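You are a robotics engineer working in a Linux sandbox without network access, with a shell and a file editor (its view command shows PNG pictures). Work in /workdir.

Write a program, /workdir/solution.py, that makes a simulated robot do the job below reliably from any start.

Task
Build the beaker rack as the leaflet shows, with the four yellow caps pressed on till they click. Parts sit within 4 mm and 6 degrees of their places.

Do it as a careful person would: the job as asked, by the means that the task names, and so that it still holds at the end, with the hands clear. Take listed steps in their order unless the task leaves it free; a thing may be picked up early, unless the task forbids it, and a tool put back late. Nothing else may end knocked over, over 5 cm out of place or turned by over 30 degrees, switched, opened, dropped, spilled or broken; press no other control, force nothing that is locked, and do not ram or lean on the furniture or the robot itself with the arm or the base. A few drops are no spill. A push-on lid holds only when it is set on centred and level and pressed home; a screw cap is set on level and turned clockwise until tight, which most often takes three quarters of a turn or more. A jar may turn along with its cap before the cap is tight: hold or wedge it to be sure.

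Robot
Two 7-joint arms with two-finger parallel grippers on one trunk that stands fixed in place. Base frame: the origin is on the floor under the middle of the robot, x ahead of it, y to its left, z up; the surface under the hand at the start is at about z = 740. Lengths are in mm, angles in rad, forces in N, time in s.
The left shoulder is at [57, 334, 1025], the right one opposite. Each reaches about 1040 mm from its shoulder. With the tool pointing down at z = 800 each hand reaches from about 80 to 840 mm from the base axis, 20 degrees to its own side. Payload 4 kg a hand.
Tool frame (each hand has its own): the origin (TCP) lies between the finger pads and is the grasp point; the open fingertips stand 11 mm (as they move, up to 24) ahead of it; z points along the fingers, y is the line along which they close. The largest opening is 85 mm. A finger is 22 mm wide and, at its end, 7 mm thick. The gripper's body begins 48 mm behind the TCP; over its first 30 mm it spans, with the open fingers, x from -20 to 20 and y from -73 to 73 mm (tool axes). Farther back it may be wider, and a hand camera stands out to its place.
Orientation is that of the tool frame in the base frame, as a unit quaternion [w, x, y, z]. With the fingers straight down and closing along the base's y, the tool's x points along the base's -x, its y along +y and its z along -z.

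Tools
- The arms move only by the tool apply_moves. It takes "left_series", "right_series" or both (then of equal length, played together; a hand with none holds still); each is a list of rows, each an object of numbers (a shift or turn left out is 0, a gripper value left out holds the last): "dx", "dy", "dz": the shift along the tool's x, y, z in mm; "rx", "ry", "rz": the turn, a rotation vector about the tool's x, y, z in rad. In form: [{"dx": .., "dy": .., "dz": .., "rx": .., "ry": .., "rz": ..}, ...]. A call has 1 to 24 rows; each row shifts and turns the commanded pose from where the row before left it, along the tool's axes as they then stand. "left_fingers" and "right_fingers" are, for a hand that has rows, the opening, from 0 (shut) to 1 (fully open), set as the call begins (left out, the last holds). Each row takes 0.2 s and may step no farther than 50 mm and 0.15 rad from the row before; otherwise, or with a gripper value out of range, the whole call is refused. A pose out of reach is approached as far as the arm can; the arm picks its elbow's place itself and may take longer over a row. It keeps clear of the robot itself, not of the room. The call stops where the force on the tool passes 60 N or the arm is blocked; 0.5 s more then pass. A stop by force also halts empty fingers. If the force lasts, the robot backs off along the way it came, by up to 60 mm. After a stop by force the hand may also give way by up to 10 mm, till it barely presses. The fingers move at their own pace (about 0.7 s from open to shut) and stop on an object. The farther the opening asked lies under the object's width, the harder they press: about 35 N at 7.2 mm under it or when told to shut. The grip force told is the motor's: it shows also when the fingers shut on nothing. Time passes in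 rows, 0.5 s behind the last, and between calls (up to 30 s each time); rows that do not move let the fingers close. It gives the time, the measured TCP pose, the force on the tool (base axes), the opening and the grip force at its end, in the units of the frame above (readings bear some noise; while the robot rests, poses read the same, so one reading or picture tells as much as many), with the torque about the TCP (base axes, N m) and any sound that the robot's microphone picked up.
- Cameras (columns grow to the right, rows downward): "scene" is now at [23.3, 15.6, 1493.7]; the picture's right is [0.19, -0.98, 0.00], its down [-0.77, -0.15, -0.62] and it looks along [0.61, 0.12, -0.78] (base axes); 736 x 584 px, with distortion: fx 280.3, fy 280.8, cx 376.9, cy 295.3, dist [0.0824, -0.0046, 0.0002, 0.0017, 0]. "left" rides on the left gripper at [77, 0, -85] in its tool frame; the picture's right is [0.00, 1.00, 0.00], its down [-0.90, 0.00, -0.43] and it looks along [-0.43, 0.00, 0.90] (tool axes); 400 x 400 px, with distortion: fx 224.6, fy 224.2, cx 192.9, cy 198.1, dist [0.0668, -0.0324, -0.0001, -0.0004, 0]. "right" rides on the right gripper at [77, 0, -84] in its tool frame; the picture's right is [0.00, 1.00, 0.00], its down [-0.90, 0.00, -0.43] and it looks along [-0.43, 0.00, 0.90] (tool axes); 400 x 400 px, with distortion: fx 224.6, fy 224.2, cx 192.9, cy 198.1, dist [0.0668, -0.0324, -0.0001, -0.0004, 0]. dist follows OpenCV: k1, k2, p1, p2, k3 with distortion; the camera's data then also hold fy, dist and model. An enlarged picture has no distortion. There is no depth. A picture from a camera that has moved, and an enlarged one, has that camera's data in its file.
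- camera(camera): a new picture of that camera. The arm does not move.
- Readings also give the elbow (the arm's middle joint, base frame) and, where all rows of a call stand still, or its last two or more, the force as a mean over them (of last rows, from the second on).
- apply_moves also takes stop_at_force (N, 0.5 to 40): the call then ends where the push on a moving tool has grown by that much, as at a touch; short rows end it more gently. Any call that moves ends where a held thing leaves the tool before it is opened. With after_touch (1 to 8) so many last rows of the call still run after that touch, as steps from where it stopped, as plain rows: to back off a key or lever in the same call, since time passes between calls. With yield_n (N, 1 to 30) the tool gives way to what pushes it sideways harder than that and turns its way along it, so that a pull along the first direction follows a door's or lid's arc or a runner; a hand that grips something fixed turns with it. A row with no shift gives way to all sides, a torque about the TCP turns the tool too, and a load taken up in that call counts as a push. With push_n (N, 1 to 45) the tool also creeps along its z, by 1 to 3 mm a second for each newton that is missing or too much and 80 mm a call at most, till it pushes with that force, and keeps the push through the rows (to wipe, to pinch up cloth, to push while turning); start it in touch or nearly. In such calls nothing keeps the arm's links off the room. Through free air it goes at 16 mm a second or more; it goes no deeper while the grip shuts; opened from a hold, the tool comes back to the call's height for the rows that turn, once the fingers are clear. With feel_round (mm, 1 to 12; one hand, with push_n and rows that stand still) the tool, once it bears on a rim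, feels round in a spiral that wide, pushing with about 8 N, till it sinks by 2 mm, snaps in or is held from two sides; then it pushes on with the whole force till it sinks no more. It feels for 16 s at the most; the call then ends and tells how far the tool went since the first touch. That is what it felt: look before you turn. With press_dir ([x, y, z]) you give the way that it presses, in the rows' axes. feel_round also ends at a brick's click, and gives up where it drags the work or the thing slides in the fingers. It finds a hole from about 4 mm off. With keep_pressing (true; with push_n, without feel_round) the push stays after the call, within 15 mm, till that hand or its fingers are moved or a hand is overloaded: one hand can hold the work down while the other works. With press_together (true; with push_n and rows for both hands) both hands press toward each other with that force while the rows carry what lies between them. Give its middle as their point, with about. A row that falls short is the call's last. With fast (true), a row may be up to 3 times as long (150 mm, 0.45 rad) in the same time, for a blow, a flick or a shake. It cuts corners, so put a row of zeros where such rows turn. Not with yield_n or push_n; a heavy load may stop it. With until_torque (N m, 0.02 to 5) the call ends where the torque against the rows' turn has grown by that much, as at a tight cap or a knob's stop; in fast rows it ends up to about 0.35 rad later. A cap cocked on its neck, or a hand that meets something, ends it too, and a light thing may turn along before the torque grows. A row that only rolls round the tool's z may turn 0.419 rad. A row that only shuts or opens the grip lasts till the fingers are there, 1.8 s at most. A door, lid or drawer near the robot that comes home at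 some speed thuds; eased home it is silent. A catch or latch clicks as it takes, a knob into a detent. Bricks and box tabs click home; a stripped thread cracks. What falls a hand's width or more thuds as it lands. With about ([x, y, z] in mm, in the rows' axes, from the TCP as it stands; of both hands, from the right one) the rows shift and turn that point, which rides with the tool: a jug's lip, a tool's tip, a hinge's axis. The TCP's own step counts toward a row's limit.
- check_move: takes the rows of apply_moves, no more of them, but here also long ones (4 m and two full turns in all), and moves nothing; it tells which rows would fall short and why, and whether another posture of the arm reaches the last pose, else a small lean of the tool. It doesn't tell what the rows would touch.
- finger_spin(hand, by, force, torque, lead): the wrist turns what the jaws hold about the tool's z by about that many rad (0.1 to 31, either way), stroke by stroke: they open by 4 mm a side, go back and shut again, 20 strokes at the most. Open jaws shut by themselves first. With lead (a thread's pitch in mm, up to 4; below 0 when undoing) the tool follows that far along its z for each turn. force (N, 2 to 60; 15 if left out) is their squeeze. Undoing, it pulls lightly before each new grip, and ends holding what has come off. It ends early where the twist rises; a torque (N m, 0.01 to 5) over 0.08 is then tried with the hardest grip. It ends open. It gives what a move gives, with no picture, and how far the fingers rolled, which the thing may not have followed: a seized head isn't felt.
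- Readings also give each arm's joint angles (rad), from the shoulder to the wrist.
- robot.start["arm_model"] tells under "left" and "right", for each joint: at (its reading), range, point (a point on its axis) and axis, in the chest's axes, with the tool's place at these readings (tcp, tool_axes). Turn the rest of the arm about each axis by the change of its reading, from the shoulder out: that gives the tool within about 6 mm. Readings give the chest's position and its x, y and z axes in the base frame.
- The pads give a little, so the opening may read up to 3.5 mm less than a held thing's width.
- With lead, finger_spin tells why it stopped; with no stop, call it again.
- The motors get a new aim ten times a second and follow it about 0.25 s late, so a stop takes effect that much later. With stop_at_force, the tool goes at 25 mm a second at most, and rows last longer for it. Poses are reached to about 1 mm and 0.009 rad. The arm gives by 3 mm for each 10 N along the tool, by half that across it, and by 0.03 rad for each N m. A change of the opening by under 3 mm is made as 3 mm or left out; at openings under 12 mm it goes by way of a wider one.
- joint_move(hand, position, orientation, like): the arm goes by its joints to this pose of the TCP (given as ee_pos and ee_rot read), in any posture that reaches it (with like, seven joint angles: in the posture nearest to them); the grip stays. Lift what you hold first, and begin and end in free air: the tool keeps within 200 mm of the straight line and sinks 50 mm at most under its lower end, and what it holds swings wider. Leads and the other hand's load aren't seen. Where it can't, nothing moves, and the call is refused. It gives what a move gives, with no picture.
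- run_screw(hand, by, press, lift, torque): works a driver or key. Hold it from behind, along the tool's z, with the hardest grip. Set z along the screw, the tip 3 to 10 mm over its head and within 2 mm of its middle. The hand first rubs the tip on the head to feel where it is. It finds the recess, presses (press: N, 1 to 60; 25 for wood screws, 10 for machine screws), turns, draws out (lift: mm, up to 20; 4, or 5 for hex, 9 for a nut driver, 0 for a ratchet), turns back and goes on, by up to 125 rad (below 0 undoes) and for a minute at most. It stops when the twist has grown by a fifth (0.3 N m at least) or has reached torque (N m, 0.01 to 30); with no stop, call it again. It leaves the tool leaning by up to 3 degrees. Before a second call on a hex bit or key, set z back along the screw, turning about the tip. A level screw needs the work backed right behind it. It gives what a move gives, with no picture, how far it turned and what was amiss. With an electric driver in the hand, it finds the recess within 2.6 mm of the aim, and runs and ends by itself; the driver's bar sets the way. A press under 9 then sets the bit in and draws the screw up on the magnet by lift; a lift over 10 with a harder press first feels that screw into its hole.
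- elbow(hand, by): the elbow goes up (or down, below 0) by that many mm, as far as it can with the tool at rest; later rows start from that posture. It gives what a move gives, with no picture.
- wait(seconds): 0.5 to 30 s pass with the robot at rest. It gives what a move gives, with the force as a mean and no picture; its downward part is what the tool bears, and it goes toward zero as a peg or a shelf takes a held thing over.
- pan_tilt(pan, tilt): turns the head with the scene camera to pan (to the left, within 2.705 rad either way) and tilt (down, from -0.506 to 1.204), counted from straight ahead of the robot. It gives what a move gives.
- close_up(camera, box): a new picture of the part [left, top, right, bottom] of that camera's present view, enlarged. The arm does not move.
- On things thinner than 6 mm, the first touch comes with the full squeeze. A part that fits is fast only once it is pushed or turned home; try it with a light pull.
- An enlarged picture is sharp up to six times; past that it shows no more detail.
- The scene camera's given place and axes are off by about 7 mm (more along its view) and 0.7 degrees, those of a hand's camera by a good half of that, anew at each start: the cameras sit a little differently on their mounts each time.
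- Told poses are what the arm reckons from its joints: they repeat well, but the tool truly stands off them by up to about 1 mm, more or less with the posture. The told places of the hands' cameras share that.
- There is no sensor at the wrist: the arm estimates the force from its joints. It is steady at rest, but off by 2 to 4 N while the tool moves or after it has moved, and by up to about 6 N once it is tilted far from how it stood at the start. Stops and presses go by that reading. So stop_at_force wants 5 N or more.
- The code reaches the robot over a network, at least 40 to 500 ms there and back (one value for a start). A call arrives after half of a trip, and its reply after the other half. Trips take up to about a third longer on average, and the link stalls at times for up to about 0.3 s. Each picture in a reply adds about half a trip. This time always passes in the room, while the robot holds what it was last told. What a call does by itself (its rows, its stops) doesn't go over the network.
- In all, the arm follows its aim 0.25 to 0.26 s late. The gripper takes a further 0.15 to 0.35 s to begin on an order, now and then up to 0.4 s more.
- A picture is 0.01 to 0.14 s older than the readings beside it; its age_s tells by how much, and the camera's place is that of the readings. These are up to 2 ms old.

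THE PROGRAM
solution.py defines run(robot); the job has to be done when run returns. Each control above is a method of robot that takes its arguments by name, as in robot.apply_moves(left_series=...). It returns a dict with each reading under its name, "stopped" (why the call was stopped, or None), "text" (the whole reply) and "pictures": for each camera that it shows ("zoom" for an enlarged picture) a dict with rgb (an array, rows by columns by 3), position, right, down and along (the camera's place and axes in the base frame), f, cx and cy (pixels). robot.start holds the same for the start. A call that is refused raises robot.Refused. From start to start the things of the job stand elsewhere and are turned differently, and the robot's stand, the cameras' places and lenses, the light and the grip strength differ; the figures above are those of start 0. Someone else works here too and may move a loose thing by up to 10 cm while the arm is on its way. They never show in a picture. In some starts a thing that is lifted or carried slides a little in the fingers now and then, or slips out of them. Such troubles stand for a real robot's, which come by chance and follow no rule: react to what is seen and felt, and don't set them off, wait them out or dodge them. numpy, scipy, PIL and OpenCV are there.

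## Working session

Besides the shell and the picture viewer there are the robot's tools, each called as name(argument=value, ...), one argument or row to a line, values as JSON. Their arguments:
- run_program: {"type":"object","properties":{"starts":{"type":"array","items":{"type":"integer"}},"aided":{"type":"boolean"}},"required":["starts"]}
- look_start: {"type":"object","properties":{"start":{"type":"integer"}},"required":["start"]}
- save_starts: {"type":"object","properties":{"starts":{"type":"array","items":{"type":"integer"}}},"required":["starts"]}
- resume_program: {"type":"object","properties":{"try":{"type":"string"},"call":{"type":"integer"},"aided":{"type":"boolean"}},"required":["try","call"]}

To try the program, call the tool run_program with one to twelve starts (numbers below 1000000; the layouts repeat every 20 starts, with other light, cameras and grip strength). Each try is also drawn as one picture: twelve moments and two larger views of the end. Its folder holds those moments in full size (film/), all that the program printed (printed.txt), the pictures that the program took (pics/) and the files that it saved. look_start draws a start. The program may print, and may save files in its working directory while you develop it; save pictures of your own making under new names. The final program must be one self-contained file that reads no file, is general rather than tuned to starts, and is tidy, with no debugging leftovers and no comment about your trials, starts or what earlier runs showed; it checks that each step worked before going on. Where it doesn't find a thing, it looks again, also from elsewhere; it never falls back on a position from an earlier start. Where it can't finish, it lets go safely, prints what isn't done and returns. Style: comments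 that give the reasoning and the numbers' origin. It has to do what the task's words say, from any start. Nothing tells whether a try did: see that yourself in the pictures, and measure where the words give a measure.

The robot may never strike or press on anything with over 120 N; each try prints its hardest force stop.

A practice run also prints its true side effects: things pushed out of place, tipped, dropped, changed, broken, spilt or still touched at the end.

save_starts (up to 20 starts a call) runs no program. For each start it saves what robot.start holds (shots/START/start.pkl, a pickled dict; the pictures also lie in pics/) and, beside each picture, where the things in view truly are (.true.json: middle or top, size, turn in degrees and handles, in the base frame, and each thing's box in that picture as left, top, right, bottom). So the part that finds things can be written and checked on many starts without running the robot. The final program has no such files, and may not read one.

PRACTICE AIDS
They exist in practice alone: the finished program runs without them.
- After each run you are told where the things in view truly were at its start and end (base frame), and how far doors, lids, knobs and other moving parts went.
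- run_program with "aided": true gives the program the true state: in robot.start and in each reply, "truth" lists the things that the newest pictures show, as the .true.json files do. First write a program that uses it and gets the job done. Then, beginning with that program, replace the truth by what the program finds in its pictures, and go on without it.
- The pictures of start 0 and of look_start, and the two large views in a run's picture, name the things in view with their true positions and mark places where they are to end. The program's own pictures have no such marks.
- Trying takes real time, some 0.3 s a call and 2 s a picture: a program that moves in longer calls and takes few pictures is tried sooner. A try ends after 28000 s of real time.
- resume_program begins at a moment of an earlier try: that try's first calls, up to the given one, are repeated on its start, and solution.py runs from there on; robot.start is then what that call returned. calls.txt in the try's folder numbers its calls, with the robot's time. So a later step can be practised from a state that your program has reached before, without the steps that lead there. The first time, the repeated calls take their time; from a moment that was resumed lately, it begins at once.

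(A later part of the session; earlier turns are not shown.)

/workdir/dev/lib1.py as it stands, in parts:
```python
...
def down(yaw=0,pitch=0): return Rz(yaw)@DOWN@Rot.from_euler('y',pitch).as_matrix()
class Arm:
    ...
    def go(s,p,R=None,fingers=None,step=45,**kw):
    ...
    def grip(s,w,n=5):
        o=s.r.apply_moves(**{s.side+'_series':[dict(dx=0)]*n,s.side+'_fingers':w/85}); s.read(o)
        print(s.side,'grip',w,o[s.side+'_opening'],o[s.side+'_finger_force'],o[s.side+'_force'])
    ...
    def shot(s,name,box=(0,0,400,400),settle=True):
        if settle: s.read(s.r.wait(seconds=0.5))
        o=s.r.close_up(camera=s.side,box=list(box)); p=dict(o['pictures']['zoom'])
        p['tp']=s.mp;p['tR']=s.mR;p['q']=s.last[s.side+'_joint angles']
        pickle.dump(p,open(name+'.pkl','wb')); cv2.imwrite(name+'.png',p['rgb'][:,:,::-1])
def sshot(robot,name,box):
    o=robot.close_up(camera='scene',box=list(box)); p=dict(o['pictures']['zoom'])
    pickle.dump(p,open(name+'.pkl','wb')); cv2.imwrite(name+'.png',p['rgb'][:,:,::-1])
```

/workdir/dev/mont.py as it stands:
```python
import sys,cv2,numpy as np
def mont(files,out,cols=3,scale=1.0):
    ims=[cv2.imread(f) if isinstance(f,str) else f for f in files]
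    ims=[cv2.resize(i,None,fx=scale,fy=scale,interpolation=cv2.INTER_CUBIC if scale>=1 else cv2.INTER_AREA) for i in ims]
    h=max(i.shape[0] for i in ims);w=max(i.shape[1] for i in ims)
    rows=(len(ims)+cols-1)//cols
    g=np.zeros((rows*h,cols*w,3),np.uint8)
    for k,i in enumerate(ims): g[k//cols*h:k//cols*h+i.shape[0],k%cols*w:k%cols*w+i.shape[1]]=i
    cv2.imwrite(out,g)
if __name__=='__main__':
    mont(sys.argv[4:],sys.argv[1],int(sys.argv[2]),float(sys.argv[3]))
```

```bash
cd /workdir; cd runs/005*; cat printed.txt; python3 ../../dev/mont.py ../../dev/m.png 4 1 rib_top_w.png rib_top.png hole_top_w.png hole_top.png rib_side_w.png rib_side.png rib_side2.png div_top.png div_side.png tray.png post_top.png post_side_w.png
```

```text
left go [ 450  450 1050] err [-0.3  0.1  0.3] [-2. -6.  0.] F [0.9, 1.5, -1.6] open 85.1 0.0 None []
right go [465.91  50.   920.13] err [-0.01  0.    0.27] [-2.39 -3.54 -1.51] F [0.1, -0.3, -1.5] open 85.1 0.0 None []
right go [411.13  50.   957.74] err [ 0.07 -0.6  -0.44] [ 3.79 -1.98 -4.19] F [0.9, 0.3, -2.4] open 85.1 0.0 None []
right go [463.03  47.09 920.13] err [1.07 0.31 0.67] [-1.68  2.63 -6.  ] F [-1.3, 0.1, -1.4] open 85.1 0.0 None []
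right go [463.05  91.87 957.74] err [ 0.25 -0.07  0.46] [ 4.65 -0.07  0.62] F [-0.4, -0.1, -0.8] open 85.1 0.1 None []
right go [400.33  50.01 905.54] err [0.27 0.09 0.86] [ 4.46 -2.96 -1.88] F [1.7, 1.2, -0.4] open 85.1 0.1 None []
right go [460.09  49.95 920.13] err [-0.09  1.45  0.57] [-2.39 -2.75 -0.08] F [0.4, 0.8, -0.3] open 85.1 0.2 None []
right go [460.09  49.95 990.13] err [-0.09 -0.65  0.27] [-2.39 -2.75 -0.08] F [1.2, 0.2, -1.7] open 85.1 0.1 None []
right go [540.09  51.95 820.13] err [ 1.01 -0.55 -0.53] [-3.9  -2.75 -2.48] F [1.0, -0.5, 0.6] open 85.1 0.1 None []
right go [540.09 -56.05 820.13] err [-0.29  0.25 -0.13] [-0.44 -4.7   0.36] F [1.1, 0.8, -0.8] open 85.1 0.0 None []
right go [410.09  49.95 820.13] err [ 0.21 -0.35  0.07] [-1.95 -2.75 -2.03] F [2.1, 0.6, -1.3] open 85.1 0.0 None []
right go [430.09  -0.05 820.13] err [-0.19  0.65 -0.33] [ 1.95 -0.8  -1.15] F [0.1, 0.1, -1.6] open 85.1 0.1 None []
right go [430.09 -50.05 890.13] err [-0.39  0.55  0.27] [ 3.46 -0.8   1.24] F [1.2, 1.3, -0.5] open 85.1 0.0 None []
right go [ 403.09 -238.05  890.13] err [-0.79  0.15  0.07] [ 5.41 -2.75  1.68] F [1.6, 0.7, -1.1] open 85.1 0.0 None []
right go [ 436.03 -232.91  890.13] err [-0.83  1.01  0.27] [ 2.77 -3.69  2.72] F [-0.2, -0.4, -2.0] open 85.1 0.2 None []
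right go [ 436.05 -108.13  867.74] err [-0.15  0.83  0.36] [ 0.48  1.55 -3.55] F [0.1, 0.1, -2.2] open 85.1 0.1 None []
right go [ 436.05 -108.13  907.74] err [-0.65  0.23  0.66] [ 4.72 -2.68 -3.76] F [-0.8, -0.9, -1.4] open 85.1 0.0 None []
right go [ 450 -450 1050] err [-1.3  0.5  0.4] [ 5.66  0.   -3.63] F [-0.3, 1.8, -1.2] open 85.1 0.0 None []
left go [465.91  50.   920.13] err [1.09 0.2  1.57] [-2.39  0.8  -1.51] F [0.6, -0.6, -0.9] open 85.1 0.0 None []
left go [463.03  52.91 920.13] err [ 0.57 -0.31  0.97] [1.68 2.   3.24] F [1.1, 1.3, 0.0] open 85.1 0.0 None []
left go [463.05   8.13 957.74] err [0.55 0.07 0.16] [-3.31  4.24  0.58] F [1.1, 1.1, -0.3] open 85.1 0.1 None []
left go [400.33  49.99 905.54] err [-0.83 -0.09  0.76] [ 1.06 -3.74  4.21] F [0.8, 2.0, -2.0] open 85.1 0.0 None []
left go [460.09  50.05 920.13] err [ 0.11 -0.95  1.27] [ 1.51 -0.8   3.99] F [0.7, 0.9, -0.6] open 85.1 0.0 None []
left go [447.09 348.05 920.13] err [-0.29 -0.35 -0.23] [-0.44 -0.8   3.54] F [1.6, 2.6, -1.7] open 85.1 0.0 None []
left go [466.09 325.05 870.13] err [-1.09 -0.15 -0.53] [1.07 1.59 5.93] F [0.8, 0.7, -0.5] open 85.1 0.0 None []
left go [431.32 339.92 797.43] err [ 27.18 -12.02  58.07] [  1.63 609.62  -0.13] F [1.0, 1.0, -1.1] open 85.1 0.1 None [('left hand out of reach, approached as far as the arm can', 'row 2 (row 2: joint 4 at its end (1 is at the shoulder); short by 11.0 mm and 0.105 rad)')]
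```

View /workdir/dev/m.png

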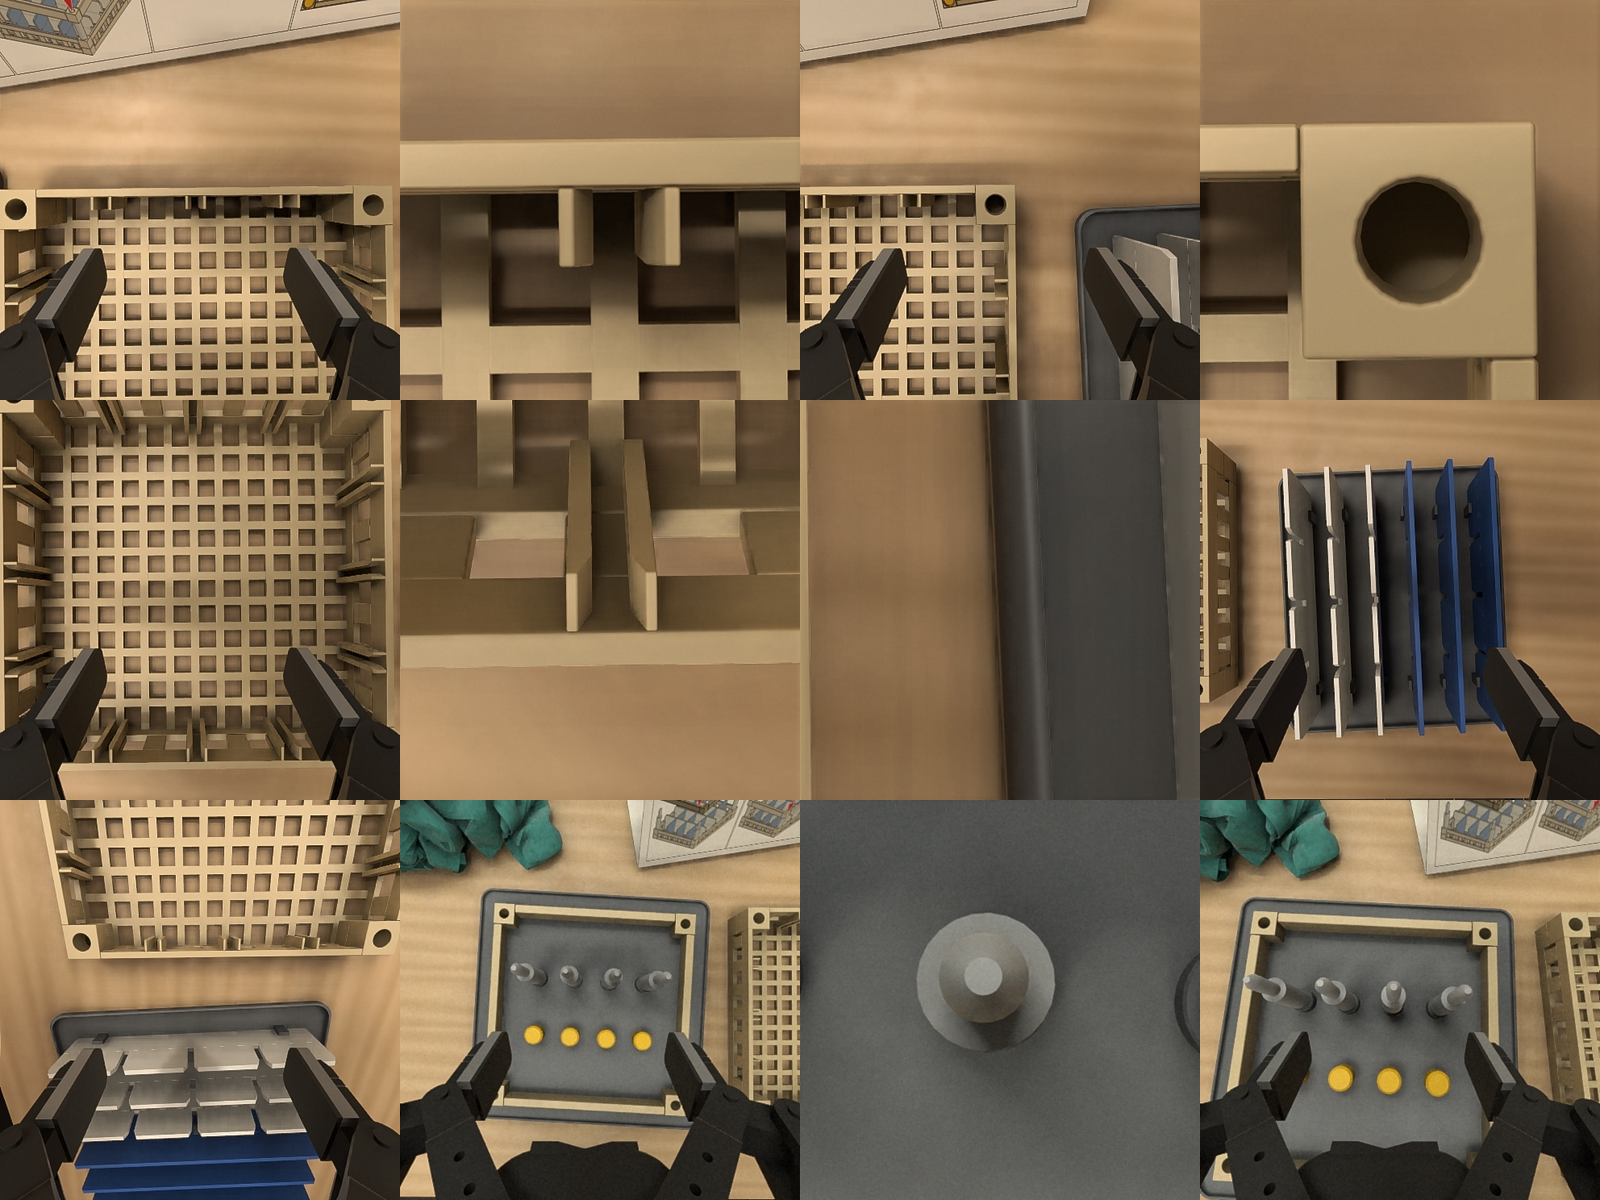

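```bash
cd /workdir; cat > dev/calib0.py <<'EOF'
import pickle,numpy as np,cv2,glob
from scipy.optimize import least_squares
from scipy.spatial.transform import Rotation as Rot
np.set_printoptions(suppress=True,precision=2,linewidth=200)
D='runs/005_start0/'
def cam(p,e):
    C=np.stack([p['right'],p['down'],p['along']],1)
    return np.array(p['position'])+C@e[:3], C@Rot.from_rotvec(e[3:6]/1000).as_matrix()
def proj(p,e,X):
    o,C=cam(p,e); q=(X-o)@C
    return np.stack([p['cx']+p['f']*q[...,0]/q[...,2],p['cy']+p['f']*q[...,1]/q[...,2]],-1)
def back(p,e,uv,z):
    o,C=cam(p,e); uv=np.asarray(uv,float); d=np.stack([(uv[...,0]-p['cx'])/p['f'],(uv[...,1]-p['cy'])/p['f'],np.ones(uv.shape[:-1])],-1)@C.T
    return o+d*((z-o[2])/d[...,2])[...,None]
def holes(b):
    c,s=np.cos(b[2]),np.sin(b[2]);h=b[4]
    return np.array([[b[0]+c*x*h-s*y*h,b[1]+s*x*h+c*y*h,b[3]] for x,y in [(1,1),(1,-1),(-1,-1),(-1,1)]])
if __name__=='__main__':
  for pre in ('rc','lc'):
    obs=[]
    for f in sorted(glob.glob(D+pre+'?.pkl')):
        p=pickle.load(open(f,'rb')); g=p['rgb'].astype(float).mean(2)
        for k,uv in enumerate(proj(p,np.zeros(6),holes([463,50,0.017,780,108]))):
            u,v=np.round(uv).astype(int); r=15
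            if min(u,v)<r or max(u,v)>399-r: continue
            w=g[v-r:v+r+1,u-r:u+r+1]; hi=np.percentile(w,70); lo=w.min()
            n,lab,st,ce=cv2.connectedComponentsWithStats((w<0.62*hi).astype(np.uint8))
            c=[i for i in range(1,n) if 40<st[i,4]<260 and st[i,0]>0 and st[i,1]>0 and st[i,0]+st[i,2]<2*r and st[i,1]+st[i,3]<2*r]
            if not c: continue
            i=min(c,key=lambda i:np.hypot(*(ce[i]-r)))
            obs.append((p,k,ce[i]+[u-r,v-r],f))
    def res(x):
        return np.concatenate([proj(p,x[:6],holes(x[6:])[k])-uv for p,k,uv,f in obs])
    r=least_squares(res,np.r_[np.zeros(6),463,50,0.017,780,108],loss='soft_l1',f_scale=0.5)
    print(pre,len(obs),r.x,np.degrees(r.x[8]))
    for o,e in zip(obs,r.fun.reshape(-1,2)): print(o[3][-7:],o[1],e)
    np.save(f'dev/{pre}.npy',r.x)
    p=obs[0][0]; C=np.stack([p['right'],p['down'],p['along']],1); print(p['tR'].T@(p['position']-p['tp']),(p['tR'].T@C).round(4).tolist())
EOF
python3 dev/calib0.py
```

```text
rc 22 [ -1.91  -1.99  11.39   0.84   7.17   7.98 462.13  49.98   0.   779.95 107.91] 0.1238372994676129
rc0.pkl 0 [-0.21 -0.02]
rc0.pkl 2 [ 0.08 -0.28]
rc0.pkl 3 [ 0.09 -0.12]
rc1.pkl 0 [-0.13 -0.08]
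rc1.pkl 1 [0.12 0.13]
rc1.pkl 2 [-0.07 -0.06]
rc1.pkl 3 [ 0.06 -0.  ]
rc2.pkl 0 [ 0.1  -0.07]
rc2.pkl 1 [-0.04  0.35]
rc2.pkl 3 [0.17 0.09]
rc3.pkl 0 [0.08 0.08]
rc3.pkl 1 [ 0.09 -0.17]
rc3.pkl 2 [0.03 0.18]
rc3.pkl 3 [ 0.06 -0.02]
rc4.pkl 0 [-0.15  0.06]
rc4.pkl 1 [-0.37 -0.01]
rc5.pkl 0 [-0.01 -0.05]
rc5.pkl 1 [-0.17 -0.  ]
rc6.pkl 0 [-0.11  0.03]
rc6.pkl 1 [0.04 0.1 ]
rc6.pkl 2 [0.08 0.01]
rc6.pkl 3 [ 0.2  -0.08]
[ 76.85  -0.71 -84.46] [[-0.0008, -0.9028, -0.4301], [1.0, -0.0012, 0.0008], [-0.0012, -0.4302, 0.9028]]
lc 12 [  2.17   3.19  -6.47   4.     3.49  -6.16 462.01  51.27   0.01 779.46 107.92] 0.5407691672265982
lc0.pkl 1 [-0.   -0.08]
lc0.pkl 2 [0.08 0.01]
lc0.pkl 3 [0.03 0.01]
lc1.pkl 0 [-0.01  0.02]
lc1.pkl 1 [-0.19 -0.07]
lc1.pkl 2 [ 0.07 -0.11]
lc2.pkl 1 [0.03 0.04]
lc2.pkl 2 [-0.06  0.04]
lc3.pkl 0 [0.   0.08]
lc3.pkl 1 [-0.25  0.03]
lc4.pkl 0 [0.04 0.02]
lc4.pkl 1 [0.21 0.02]
[ 77.     0.39 -83.9 ] [[-0.0002, -0.903, -0.4297], [1.0, -0.0009, 0.0014], [-0.0016, -0.4297, 0.903]]
```

```bash
cd /workdir; cat > dev/meas.py <<'EOF'
import sys; sys.path.insert(0,'dev')
from calib0 import *
def ortho(p,e,O,ax,ay,rng,ppm):
    """resample picture on plane O+u*ax+v*ay; with mm grid ticks"""
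    u=np.arange(rng[0],rng[1],1/ppm); v=np.arange(rng[3],rng[2],-1/ppm)
    X=np.array(O,float)+u[None,:,None]*np.array(ax,float)+v[:,None,None]*np.array(ay,float)
    uv=proj(p,e,X).astype(np.float32)
    im=cv2.remap(np.ascontiguousarray(p['rgb'][:,:,::-1]),uv[...,0],uv[...,1],cv2.INTER_CUBIC)
    im=np.clip(255*(im/255.)**0.75,0,255).astype(np.uint8)
    st=1 if ppm>=6 else 5
    for t in range(int(np.ceil(rng[0]/st))*st,int(rng[1]),st):
        x=int(round((t-rng[0])*ppm)); L=14 if t%(5*st)==0 else 6
        cv2.line(im,(x,0),(x,L),(0,0,255),1)
        if t%(5*st)==0: cv2.putText(im,str(t),(x-8,26),0,0.4,(0,255,255),1)
    for t in range(int(np.ceil(rng[2]/st))*st,int(rng[3]),st):
        y=int(round((rng[3]-t)*ppm)); L=14 if t%(5*st)==0 else 6
        cv2.line(im,(0,y),(L,y),(0,0,255),1)
        if t%(5*st)==0: cv2.putText(im,str(t),(16,y+4),0,0.4,(0,255,255),1)
    return im
if __name__=='__main__':
    from mont import mont
    x=np.load('dev/rc.npy'); e=x[:6]; L=lambda n:pickle.load(open(D+n+'.pkl','rb'))
    a=x[8]; ex=np.array([np.cos(a),np.sin(a),0]); ey=np.array([-ex[1],ex[0],0]); B=np.array([x[6],x[7],0]); ez=np.array([0,0,1.])
    mont([ortho(L('rib_top'),e,B+780*ez,-ey,ex,(-18,18,95,131),14),
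      ortho(L('hole_top'),e,B+780*ez,-ey,ex,(88,124,88,124),14),
      ortho(L('rib_side'),e,B-107*ex+740*ez,-ey,ez,(-18,18,-2,44),11),
      ortho(L('rib_side_w'),e,B+107*ex+740*ez,-ey,ez,(-70,70,-2,44),3.6),
      ortho(L('rib_top_w'),e,B+778*ez,-ey,ex,(-70,70,80,124),3.6),
      ortho(L('div_side'),e,[433,-151,744],[1,.05,0],ez,(-125,125,-10,70),2),
      ],'dev/m.png',3)
EOF
python3 dev/meas.py
```

```text
(no output)
```

View /workdir/dev/m.png

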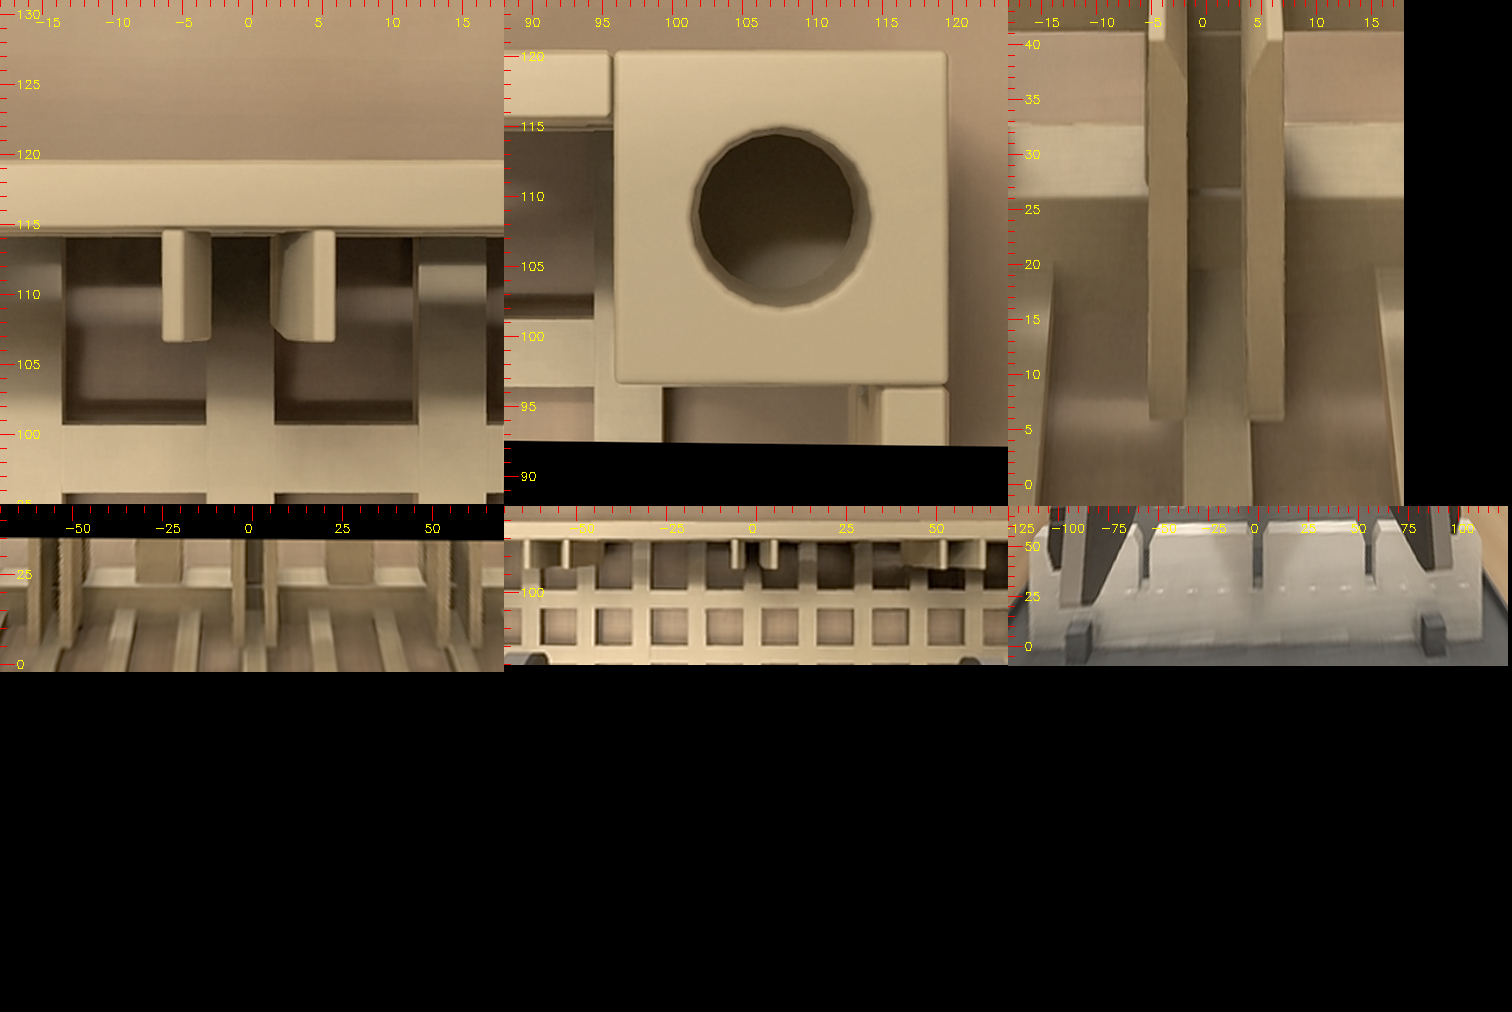

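```bash
cd /workdir; cat dev/lib1.py > solution.py; cat >> solution.py <<'EOF'
def run(robot):
    L=Arm(robot,'left');R=Arm(robot,'right')
    L.go([450,450,1050],down(0))
    a=np.radians(2.9); ex=np.array([np.cos(a),np.sin(a),0]); ez=np.array([0,0,1.])
    R.go([450,-200,950],down(-1.57,0.2))
    for name,c in (('grey',[433,-153,0]),('blue',[438,-255,0])):
        g=np.array(c)-28.5*ex+800*ez
        R.go(g+60*ez,down(a-np.pi,0.2),fingers=22/85); R.shot(name+'_pre')
        R.go(g,step=20); R.grip(0); R.shot(name+'_grip')
        R.go(g+10*ez,step=3);R.go(g+30*ez,step=5);R.go(g+120*ez); R.shot(name+'_held')
        R.go([450,-120,960],down(-np.pi,0.2))
        L.cam([478,130,990],np.pi/2,-0.9); L.shot(name+'_side'); L.shot(name+'_side1',(60,100,210,250)); L.shot(name+'_side2',(190,100,340,250))
        R.go(g+60*ez,down(a-np.pi,0.2)); R.go(g+ez*0,step=5,stop_at_force=8); R.grip(22); R.go(g+80*ez)
    R.go([450,-300,1000])
    L.go([450,300,1000],down(np.pi/2,0))
    g=np.array([497,281,800.])
    L.go(g+70*ez,down(np.pi-.05,0.1),fingers=36/85); L.shot('post_pre')
    L.go(g,step=20); L.grip(0); L.shot('post_grip'); L.go(g+30*ez,step=5); L.go(g+120*ez); L.shot('post_held')
    L.go([450,130,960],down(np.pi,0.1))
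    R.go([450,-300,1000],down(-np.pi/2,0))
    R.cam([450,-30,980],-np.pi/2,-0.9); R.shot('post_side'); R.shot('post_side1',(120,120,280,280))
    L.go([450,130,960],down(np.pi/2,0.1)); R.shot('post_side2',(100,80,300,280))
EOF
```

```text
(no output)
```

run_program(
  starts=[0],
)

```text
start 0: the program ran to its end; ended at 112 s after 73 calls; force stops 0; side effects: br post3 is still touched; picture: runs/006_start0/film.png
truly, at the start (base frame, mm): rack base middle [463.0, 50.0, 760.0], turned -89.0 degrees; lower divider middle [433.0, -153.0, 772.0], turned 3.0 degrees; upper divider middle [438.0, -255.0, 772.0], turned 3.0 degrees; lower divider middle [435.0, -187.0, 772.0], turned 3.0 degrees; upper divider middle [440.0, -289.0, 772.0], turned 3.0 degrees; lower divider middle [437.0, -221.0, 772.0], turned 3.0 degrees; upper divider middle [441.0, -323.0, 772.0], turned 3.0 degrees; top frame middle [465.0, 348.0, 754.0], turned -93.0 degrees; corner post middle [503.0, 413.0, 792.0], turned -93.0 degrees; corner post middle [501.0, 369.0, 792.0], turned -93.0 degrees; corner post middle [499.0, 325.0, 792.0], turned -93.0 degrees; corner post middle [497.0, 281.0, 792.0], turned -93.0 degrees; post cap middle [433.0, 416.0, 752.0], turned 87.0 degrees; post cap middle [431.0, 372.0, 752.0], turned 87.0 degrees; post cap middle [429.0, 328.0, 752.0], turned 87.0 degrees; post cap middle [427.0, 284.0, 752.0], turned 87.0 degrees
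truly, at the end (base frame, mm): rack base middle [463.0, 50.0, 760.0], turned -89.0 degrees; lower divider middle [434.0, -153.0, 772.0], turned 3.0 degrees; upper divider middle [439.0, -255.0, 772.0], turned 3.0 degrees; lower divider middle [435.0, -187.0, 772.0], turned 3.0 degrees; upper divider middle [440.0, -289.0, 772.0], turned 3.0 degrees; lower divider middle [437.0, -221.0, 772.0], turned 3.0 degrees; upper divider middle [441.0, -323.0, 772.0], turned 3.0 degrees; top frame middle [458.0, 350.0, 754.0], turned -94.0 degrees; corner post middle [498.0, 413.0, 792.0], turned -94.0 degrees; corner post middle [495.0, 369.0, 792.0], turned -94.0 degrees; corner post middle [492.0, 326.0, 792.0], turned -91.0 degrees; corner post middle [450.0, 138.0, 937.0], turned -180.0 degrees; post cap middle [428.0, 418.0, 752.0], turned 86.0 degrees; post cap middle [425.0, 374.0, 752.0], turned 86.0 degrees; post cap middle [422.0, 330.0, 752.0], turned 86.0 degrees; post cap middle [419.0, 286.0, 752.0], turned 86.0 degrees
ight go [ 409.54 -256.44  800.  ] err [ 0.06  0.04 -0.1 ] [-1.   -0.36 -0.48] F [-0.7, 0.0, -1.0] open 21.8 0.1 None []
right grip 0 4.1 30.8 [-0.4, -0.2, -0.9]
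right go [ 409.54 -256.44  810.  ] err [-0.24  0.14  0.3 ] [-1.   -0.36 -0.48] F [0.0, -0.7, -2.4] open 4.1 31.2 None []
right go [ 409.54 -256.44  830.  ] err [ 0.06 -0.06  0.5 ] [-1.   -0.36 -0.48] F [0.5, 0.2, -2.1] open 4.1 30.9 None []
right go [ 409.54 -256.44  920.  ] err [-0.44 -0.26  0.4 ] [-1.   -0.36 -0.48] F [-0.4, 1.1, -0.7] open 4.1 30.7 None []
right go [ 450 -120  960] err [-0.2  1.2  0.5] [ 1.59 -0.33  4.18] F [0.5, -0.6, -0.9] open 4.1 31.1 None []
left go [478.   244.45 997.48] err [0.   0.35 0.12] [ 1.36 -1.93 -2.5 ] F [0.1, -0.9, 0.4] open 85.1 0.1 None [('left_mean force', [0.08, -0.87, 0.51]), ('right_mean force', [0.54, -0.6, -1.12])]
right go [ 409.54 -256.44  860.  ] err [-0.44 -0.26  0.6 ] [ 2.78 -0.26  1.91] F [0.3, 0.7, -1.5] open 4.1 31.2 None []
right go [ 409.54 -256.44  800.  ] err [ 0.06 -0.06  0.6 ] [0.74 1.68 1.72] F [0.8, 0.0, -2.2] open 4.1 30.7 None []
right grip 22 21.8 0.1 [0.6, 0.3, -1.6]
right go [ 409.54 -256.44  880.  ] err [-0.54  0.44  1.3 ] [ 1.04 -2.3  -0.28] F [-0.4, 0.8, -0.8] open 21.8 0.0 None []
right go [ 450 -300 1000] err [-0.6  0.2  0.3] [ 0.79 -0.31  1.71] F [-0.3, -0.1, -2.6] open 21.8 0.1 None []
left go [ 450  300 1000] err [-0.4  0.2  0.3] [0.   2.83 0.  ] F [1.7, -0.4, -0.5] open 85.1 0.2 None []
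left go [497. 281. 870.] err [0.1 0.8 0.3] [-1.75 -2.07  3.83] F [0.0, 0.0, -0.7] open 36.6 0.1 None []
left go [497. 281. 800.] err [ 7.7  0.2 18.9] [ 31.94 -24.89  -0.43] F [0.3, -0.1, 31.8] open 38.1 4.0 None []
left grip 0 18.1 34.4 [-0.1, 0.8, 27.5]
left go [497. 281. 830.] err [ -1.9  -0.3 -14.8] [-33.84   8.84   0.01] F [6.6, -0.5, 4.5] open 18.1 34.7 None []
left go [497. 281. 920.] err [-3.9  0.1 -3.7] [ 4.33 17.98  2.24] F [1.2, 0.1, -1.8] open 18.1 35.0 None []
left go [450 130 960] err [0.2 1.  0.1] [ 2.   -4.01  0.1 ] F [0.9, 1.7, -0.8] open 18.1 34.8 None []
right go [ 450 -300 1000] err [-0.2  0.2 -0.2] [ 1.41  1.41 -0.  ] F [0.4, 0.2, -0.8] open 21.8 0.0 None []
right go [ 450.   -144.45  987.48] err [ -0.5  -25.75   2.82] [150.02  -1.23  -2.55] F [1.0, -0.3, -0.5] open 21.8 0.0 None [('right hand out of reach, approached as far as the arm can', 'row 6 (row 6: the arm would meet the other arm; short by 4.0 mm and 0.017 rad)')]
left go [450 130 960] err [0.  1.  0.6] [-4.72 -2.83  0.14] F [0.9, 0.8, -1.3] open 18.1 34.5 None []
```

```bash
cd /workdir; cd runs/006*; cut -c1-250 printed.txt; python3 ../../dev/mont.py ../../dev/m.png 4 1 grey_pre.png grey_grip.png grey_held.png grey_side.png blue_held.png blue_side.png post_pre.png post_held.png post_side.png post_side1.png post_side2.png grey_side1.png
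```

```text
left go [ 450  450 1050] err [-0.3  0.1  0.3] [-2. -6.  0.] F [0.9, 1.5, -1.6] open 85.1 0.0 None []
right go [ 450 -200  950] err [-0.1  0.   0. ] [ 1.17  0.14 -2.2 ] F [0.6, -0.4, 0.0] open 85.1 0.0 None []
right go [ 404.54 -154.44  860.  ] err [ 0.66  0.54 -0.2 ] [-1.1   3.62 -0.47] F [0.9, -0.4, 0.8] open 22.6 0.1 None []
right go [ 404.54 -154.44  800.  ] err [-0.04  0.14 -0.3 ] [-1.5   3.61  3.51] F [-0.2, -0.3, -0.2] open 22.6 0.1 None []
right grip 0 4.1 30.9 [-0.3, -0.3, 0.0]
right go [ 404.54 -154.44  810.  ] err [0.46 0.54 0.5 ] [-2.89  3.58 -2.65] F [0.6, -1.3, -1.3] open 4.1 31.2 None []
right go [ 404.54 -154.44  830.  ] err [0.86 0.54 1.  ] [-1.5   3.61  3.51] F [0.8, 0.0, -1.1] open 4.1 31.0 None []
right go [ 404.54 -154.44  920.  ] err [-0.04  0.34  0.4 ] [-1.3   3.62  1.52] F [0.5, 0.9, -1.9] open 4.1 31.1 None []
right go [ 450 -120  960] err [ 0.1 -0.3  0.1] [-0.2   1.66  1.99] F [0.2, -1.3, -3.2] open 4.1 31.3 None []
left go [478.   244.45 997.48] err [-0.2  -0.05 -0.18] [ 4.53 -3.78  1.32] F [-0.7, -0.6, 0.0] open 85.1 0.1 None []
right go [ 404.54 -154.44  860.  ] err [0.46 0.04 0.2 ] [-1.05  1.63 -0.47] F [0.9, 1.3, -0.5] open 4.1 30.8 None []
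right go [ 404.54 -154.44  800.  ] err [ 0.16 -0.36  0.  ] [-1.05  1.63 -0.47] F [0.4, -0.4, -1.1] open 4.1 31.2 None []
right grip 22 21.8 0.2 [0.6, -0.4, -0.7]
right go [ 404.54 -154.44  880.  ] err [-0.14 -0.16  0.  ] [ 1.04 -2.3  -0.28] F [-0.2, 0.9, -2.1] open 21.8 0.1 None []
right go [ 409.54 -256.44  860.  ] err [-0.14  0.24  0.1 ] [ 0.99 -0.31 -0.28] F [-0.8, 1.3, -0.2] open 21.8 0.0 None []
right go [ 409.54 -256.44  800.  ] err [ 0.06  0.04 -0.1 ] [-1.   -0.36 -0.48] F [-0.7, 0.0, -1.0] open 21.8 0.1 None []
right grip 0 4.1 30.8 [-0.4, -0.2, -0.9]
right go [ 409.54 -256.44  810.  ] err [-0.24  0.14  0.3 ] [-1.   -0.36 -0.48] F [0.0, -0.7, -2.4] open 4.1 31.2 None []
right go [ 409.54 -256.44  830.  ] err [ 0.06 -0.06  0.5 ] [-1.   -0.36 -0.48] F [0.5, 0.2, -2.1] open 4.1 30.9 None []
right go [ 409.54 -256.44  920.  ] err [-0.44 -0.26  0.4 ] [-1.   -0.36 -0.48] F [-0.4, 1.1, -0.7] open 4.1 30.7 None []
right go [ 450 -120  960] err [-0.2  1.2  0.5] [ 1.59 -0.33  4.18] F [0.5, -0.6, -0.9] open 4.1 31.1 None []
left go [478.   244.45 997.48] err [0.   0.35 0.12] [ 1.36 -1.93 -2.5 ] F [0.1, -0.9, 0.4] open 85.1 0.1 None [('left_mean force', [0.08, -0.87, 0.51]), ('right_mean force', [0.54, -0.6, -1.12])]
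right go [ 409.54 -256.44  860.  ] err [-0.44 -0.26  0.6 ] [ 2.78 -0.26  1.91] F [0.3, 0.7, -1.5] open 4.1 31.2 None []
right go [ 409.54 -256.44  800.  ] err [ 0.06 -0.06  0.6 ] [0.74 1.68 1.72] F [0.8, 0.0, -2.2] open 4.1 30.7 None []
right grip 22 21.8 0.1 [0.6, 0.3, -1.6]
right go [ 409.54 -256.44  880.  ] err [-0.54  0.44  1.3 ] [ 1.04 -2.3  -0.28] F [-0.4, 0.8, -0.8] open 21.8 0.0 None []
right go [ 450 -300 1000] err [-0.6  0.2  0.3] [ 0.79 -0.31  1.71] F [-0.3, -0.1, -2.6] open 21.8 0.1 None []
left go [ 450  300 1000] err [-0.4  0.2  0.3] [0.   2.83 0.  ] F [1.7, -0.4, -0.5] open 85.1 0.2 None []
left go [497. 281. 870.] err [0.1 0.8 0.3] [-1.75 -2.07  3.83] F [0.0, 0.0, -0.7] open 36.6 0.1 None []
left go [497. 281. 800.] err [ 7.7  0.2 18.9] [ 31.94 -24.89  -0.43] F [0.3, -0.1, 31.8] open 38.1 4.0 None []
left grip 0 18.1 34.4 [-0.1, 0.8, 27.5]
left go [497. 281. 830.] err [ -1.9  -0.3 -14.8] [-33.84   8.84   0.01] F [6.6, -0.5, 4.5] open 18.1 34.7 None []
left go [497. 281. 920.] err [-3.9  0.1 -3.7] [ 4.33 17.98  2.24] F [1.2, 0.1, -1.8] open 18.1 35.0 None []
left go [450 130 960] err [0.2 1.  0.1] [ 2.   -4.01  0.1 ] F [0.9, 1.7, -0.8] open 18.1 34.8 None []
right go [ 450 -300 1000] err [-0.2  0.2 -0.2] [ 1.41  1.41 -0.  ] F [0.4, 0.2, -0.8] open 21.8 0.0 None []
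right go [ 450.   -144.45  987.48] err [ -0.5  -25.75   2.82] [150.02  -1.23  -2.55] F [1.0, -0.3, -0.5] open 21.8 0.0 None [('right hand out of reach, approached as far as the arm can', 'row 6 (row 6: the arm would meet the other arm; short by 4.0 m
left go [450 130 960] err [0.  1.  0.6] [-4.72 -2.83  0.14] F [0.9, 0.8, -1.3] open 18.1 34.5 None []
```

View /workdir/dev/m.png

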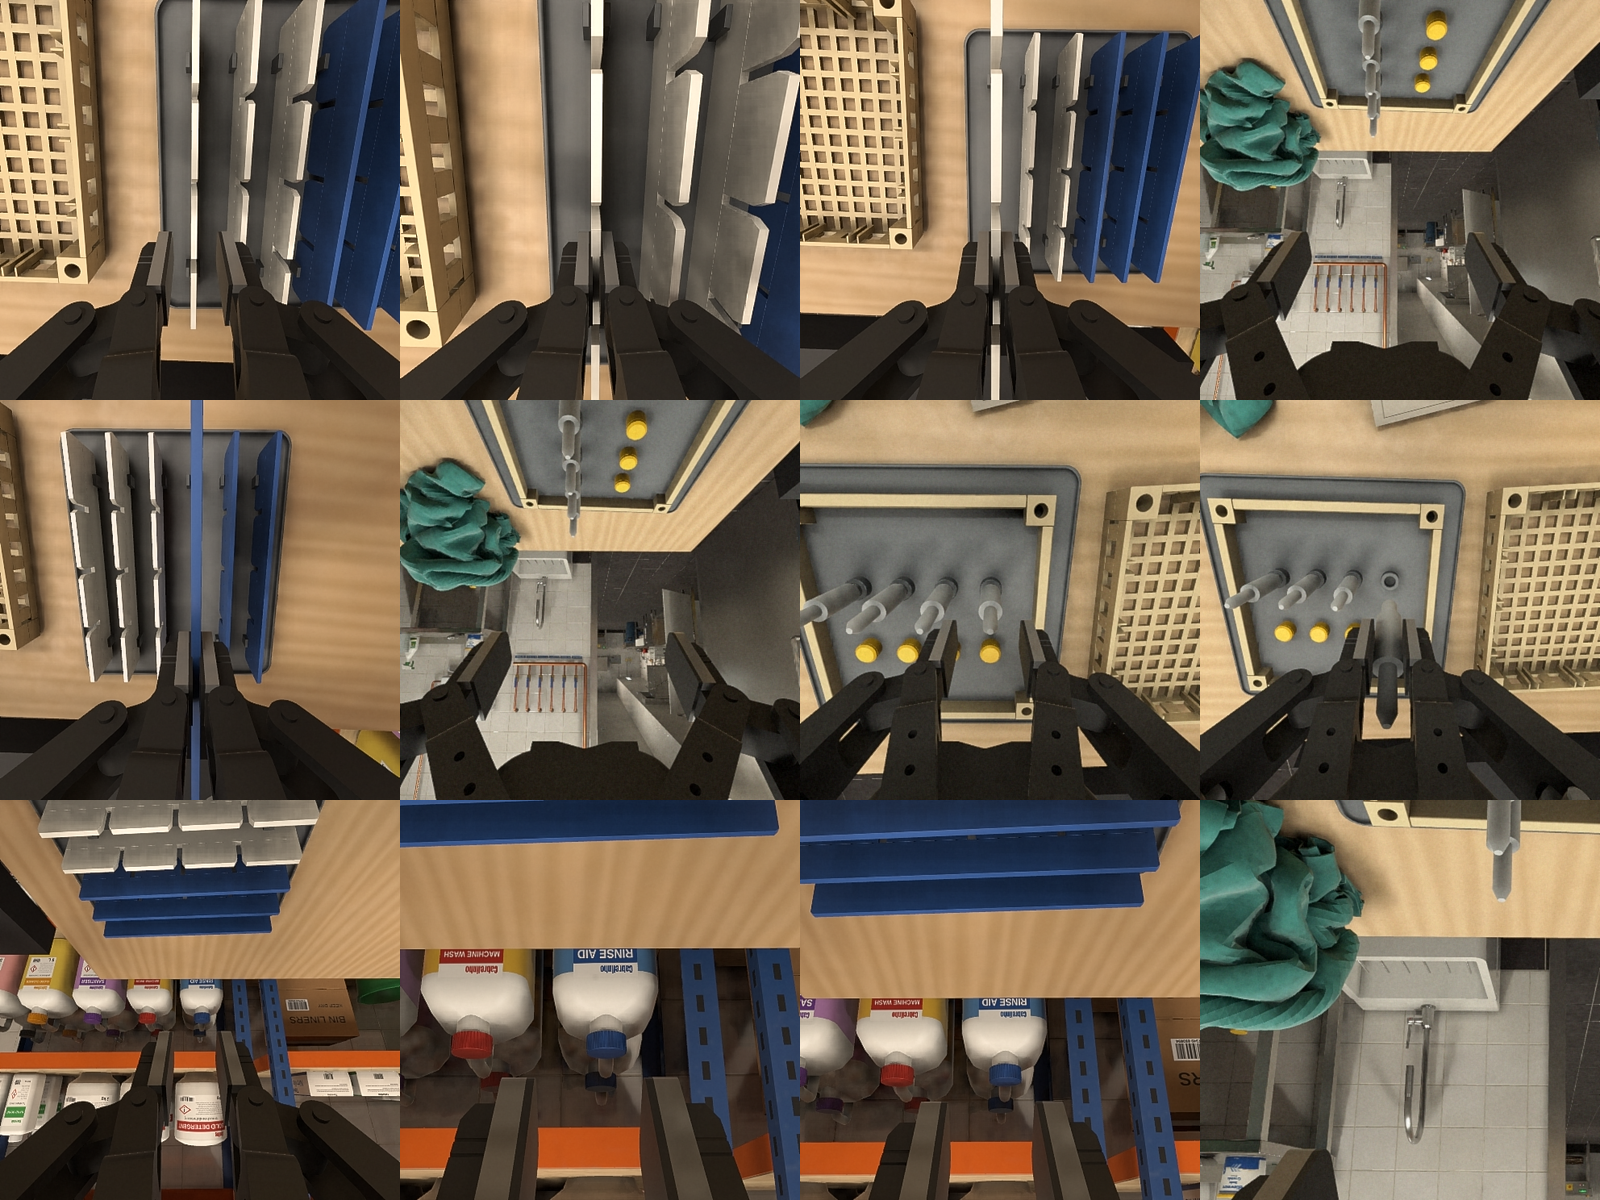

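```bash
cd /workdir; cat dev/lib1.py > solution.py; cat >> solution.py <<'EOF'
def sbox(robot,X,half):
    p=robot.start['pictures']['scene']; q=np.array([p['right'],p['down'],p['along']])@(np.array(X)-p['position'])
    x,y=q[:2]/q[2]; k=1+p['dist'][0]*(x*x+y*y); u,v=p['cx']+p['f']*x*k,p['cy']+p['f']*y*k; h=p['f']*half/q[2]
    return [int(u-h),int(v-h*.8),int(u+h),int(v+h*.8)]
def run(robot):
    L=Arm(robot,'left');R=Arm(robot,'right')
    L.go([450,450,1050],down(np.pi/2))
    a=np.radians(2.9); ex=np.array([np.cos(a),np.sin(a),0]); ez=np.array([0,0,1.])
    R.go([450,-200,950],down(-1.57,0.2))
    tilt=Rot.from_euler('y',0.6).as_matrix()
    for name,c in (('blue',[438,-255,0]),):
        g=np.array(c)-28.5*ex+800*ez
        R.go(g+60*ez,down(a-np.pi,0.2),fingers=22/85)
        R.go(g,step=20); R.grip(0)
        R.go(g+120*ez)
        R.go([380,-30,1100],tilt@down(-np.pi/2,0.2)); R.shot(name+'_h'); sshot(robot,name,sbox(robot,[380,0,1090],130)); sshot(robot,name+'1',sbox(robot,[380,70,1090],60))
        R.go(g+120*ez,down(a-np.pi,0.2));R.go(g+60*ez); R.go(g+ez*0,step=5,stop_at_force=8); R.grip(22); R.go(g+80*ez)
    R.go([450,-400,1000])
    g=np.array([503,413,800.])
    L.go(g+70*ez,down(np.pi/2-.05,0.445),fingers=36/85); L.shot('post_pre')
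    L.go(g,step=20); L.grip(0); L.shot('post_grip'); L.go(g+30*ez,step=5); L.go(g+120*ez); L.shot('post_held')
    L.go([380,50,1100],tilt@down(np.pi/2,0.445)); L.shot('post_h'); sshot(robot,'post',sbox(robot,[380,50,1095],70))
    L.go([380,50,1100],tilt@down(np.pi,0.445)); L.shot('post_h2');sshot(robot,'post2',sbox(robot,[380,50,1120],110))
    L.go(g+120*ez,down(np.pi/2-.05,0.445)); L.go(g+30*ez); L.go(g,step=5,stop_at_force=8); L.grip(36); L.go(g+80*ez)
    g=np.array([427,284,771.])
    L.go(g+110*ez,down(np.pi/2-.05,0.2),fingers=36/85); L.shot('cap_pre'); L.go(g+20*ez); L.go(g,step=5,stop_at_force=8); L.grip(0); L.shot('cap_grip'); L.go(g+150*ez);L.shot('cap_held')
    L.go([380,50,1100],Rot.from_euler('y',1.0).as_matrix()@down(np.pi,0.2)); sshot(robot,'cap',sbox(robot,[370,50,1095],60))
    L.go([380,50,1150],Rot.from_euler('y',1.2).as_matrix()@down(np.pi,0.2)); 
    R.go([450,-300,1000],down(0,0)); 
EOF
```

```text
(no output)
```

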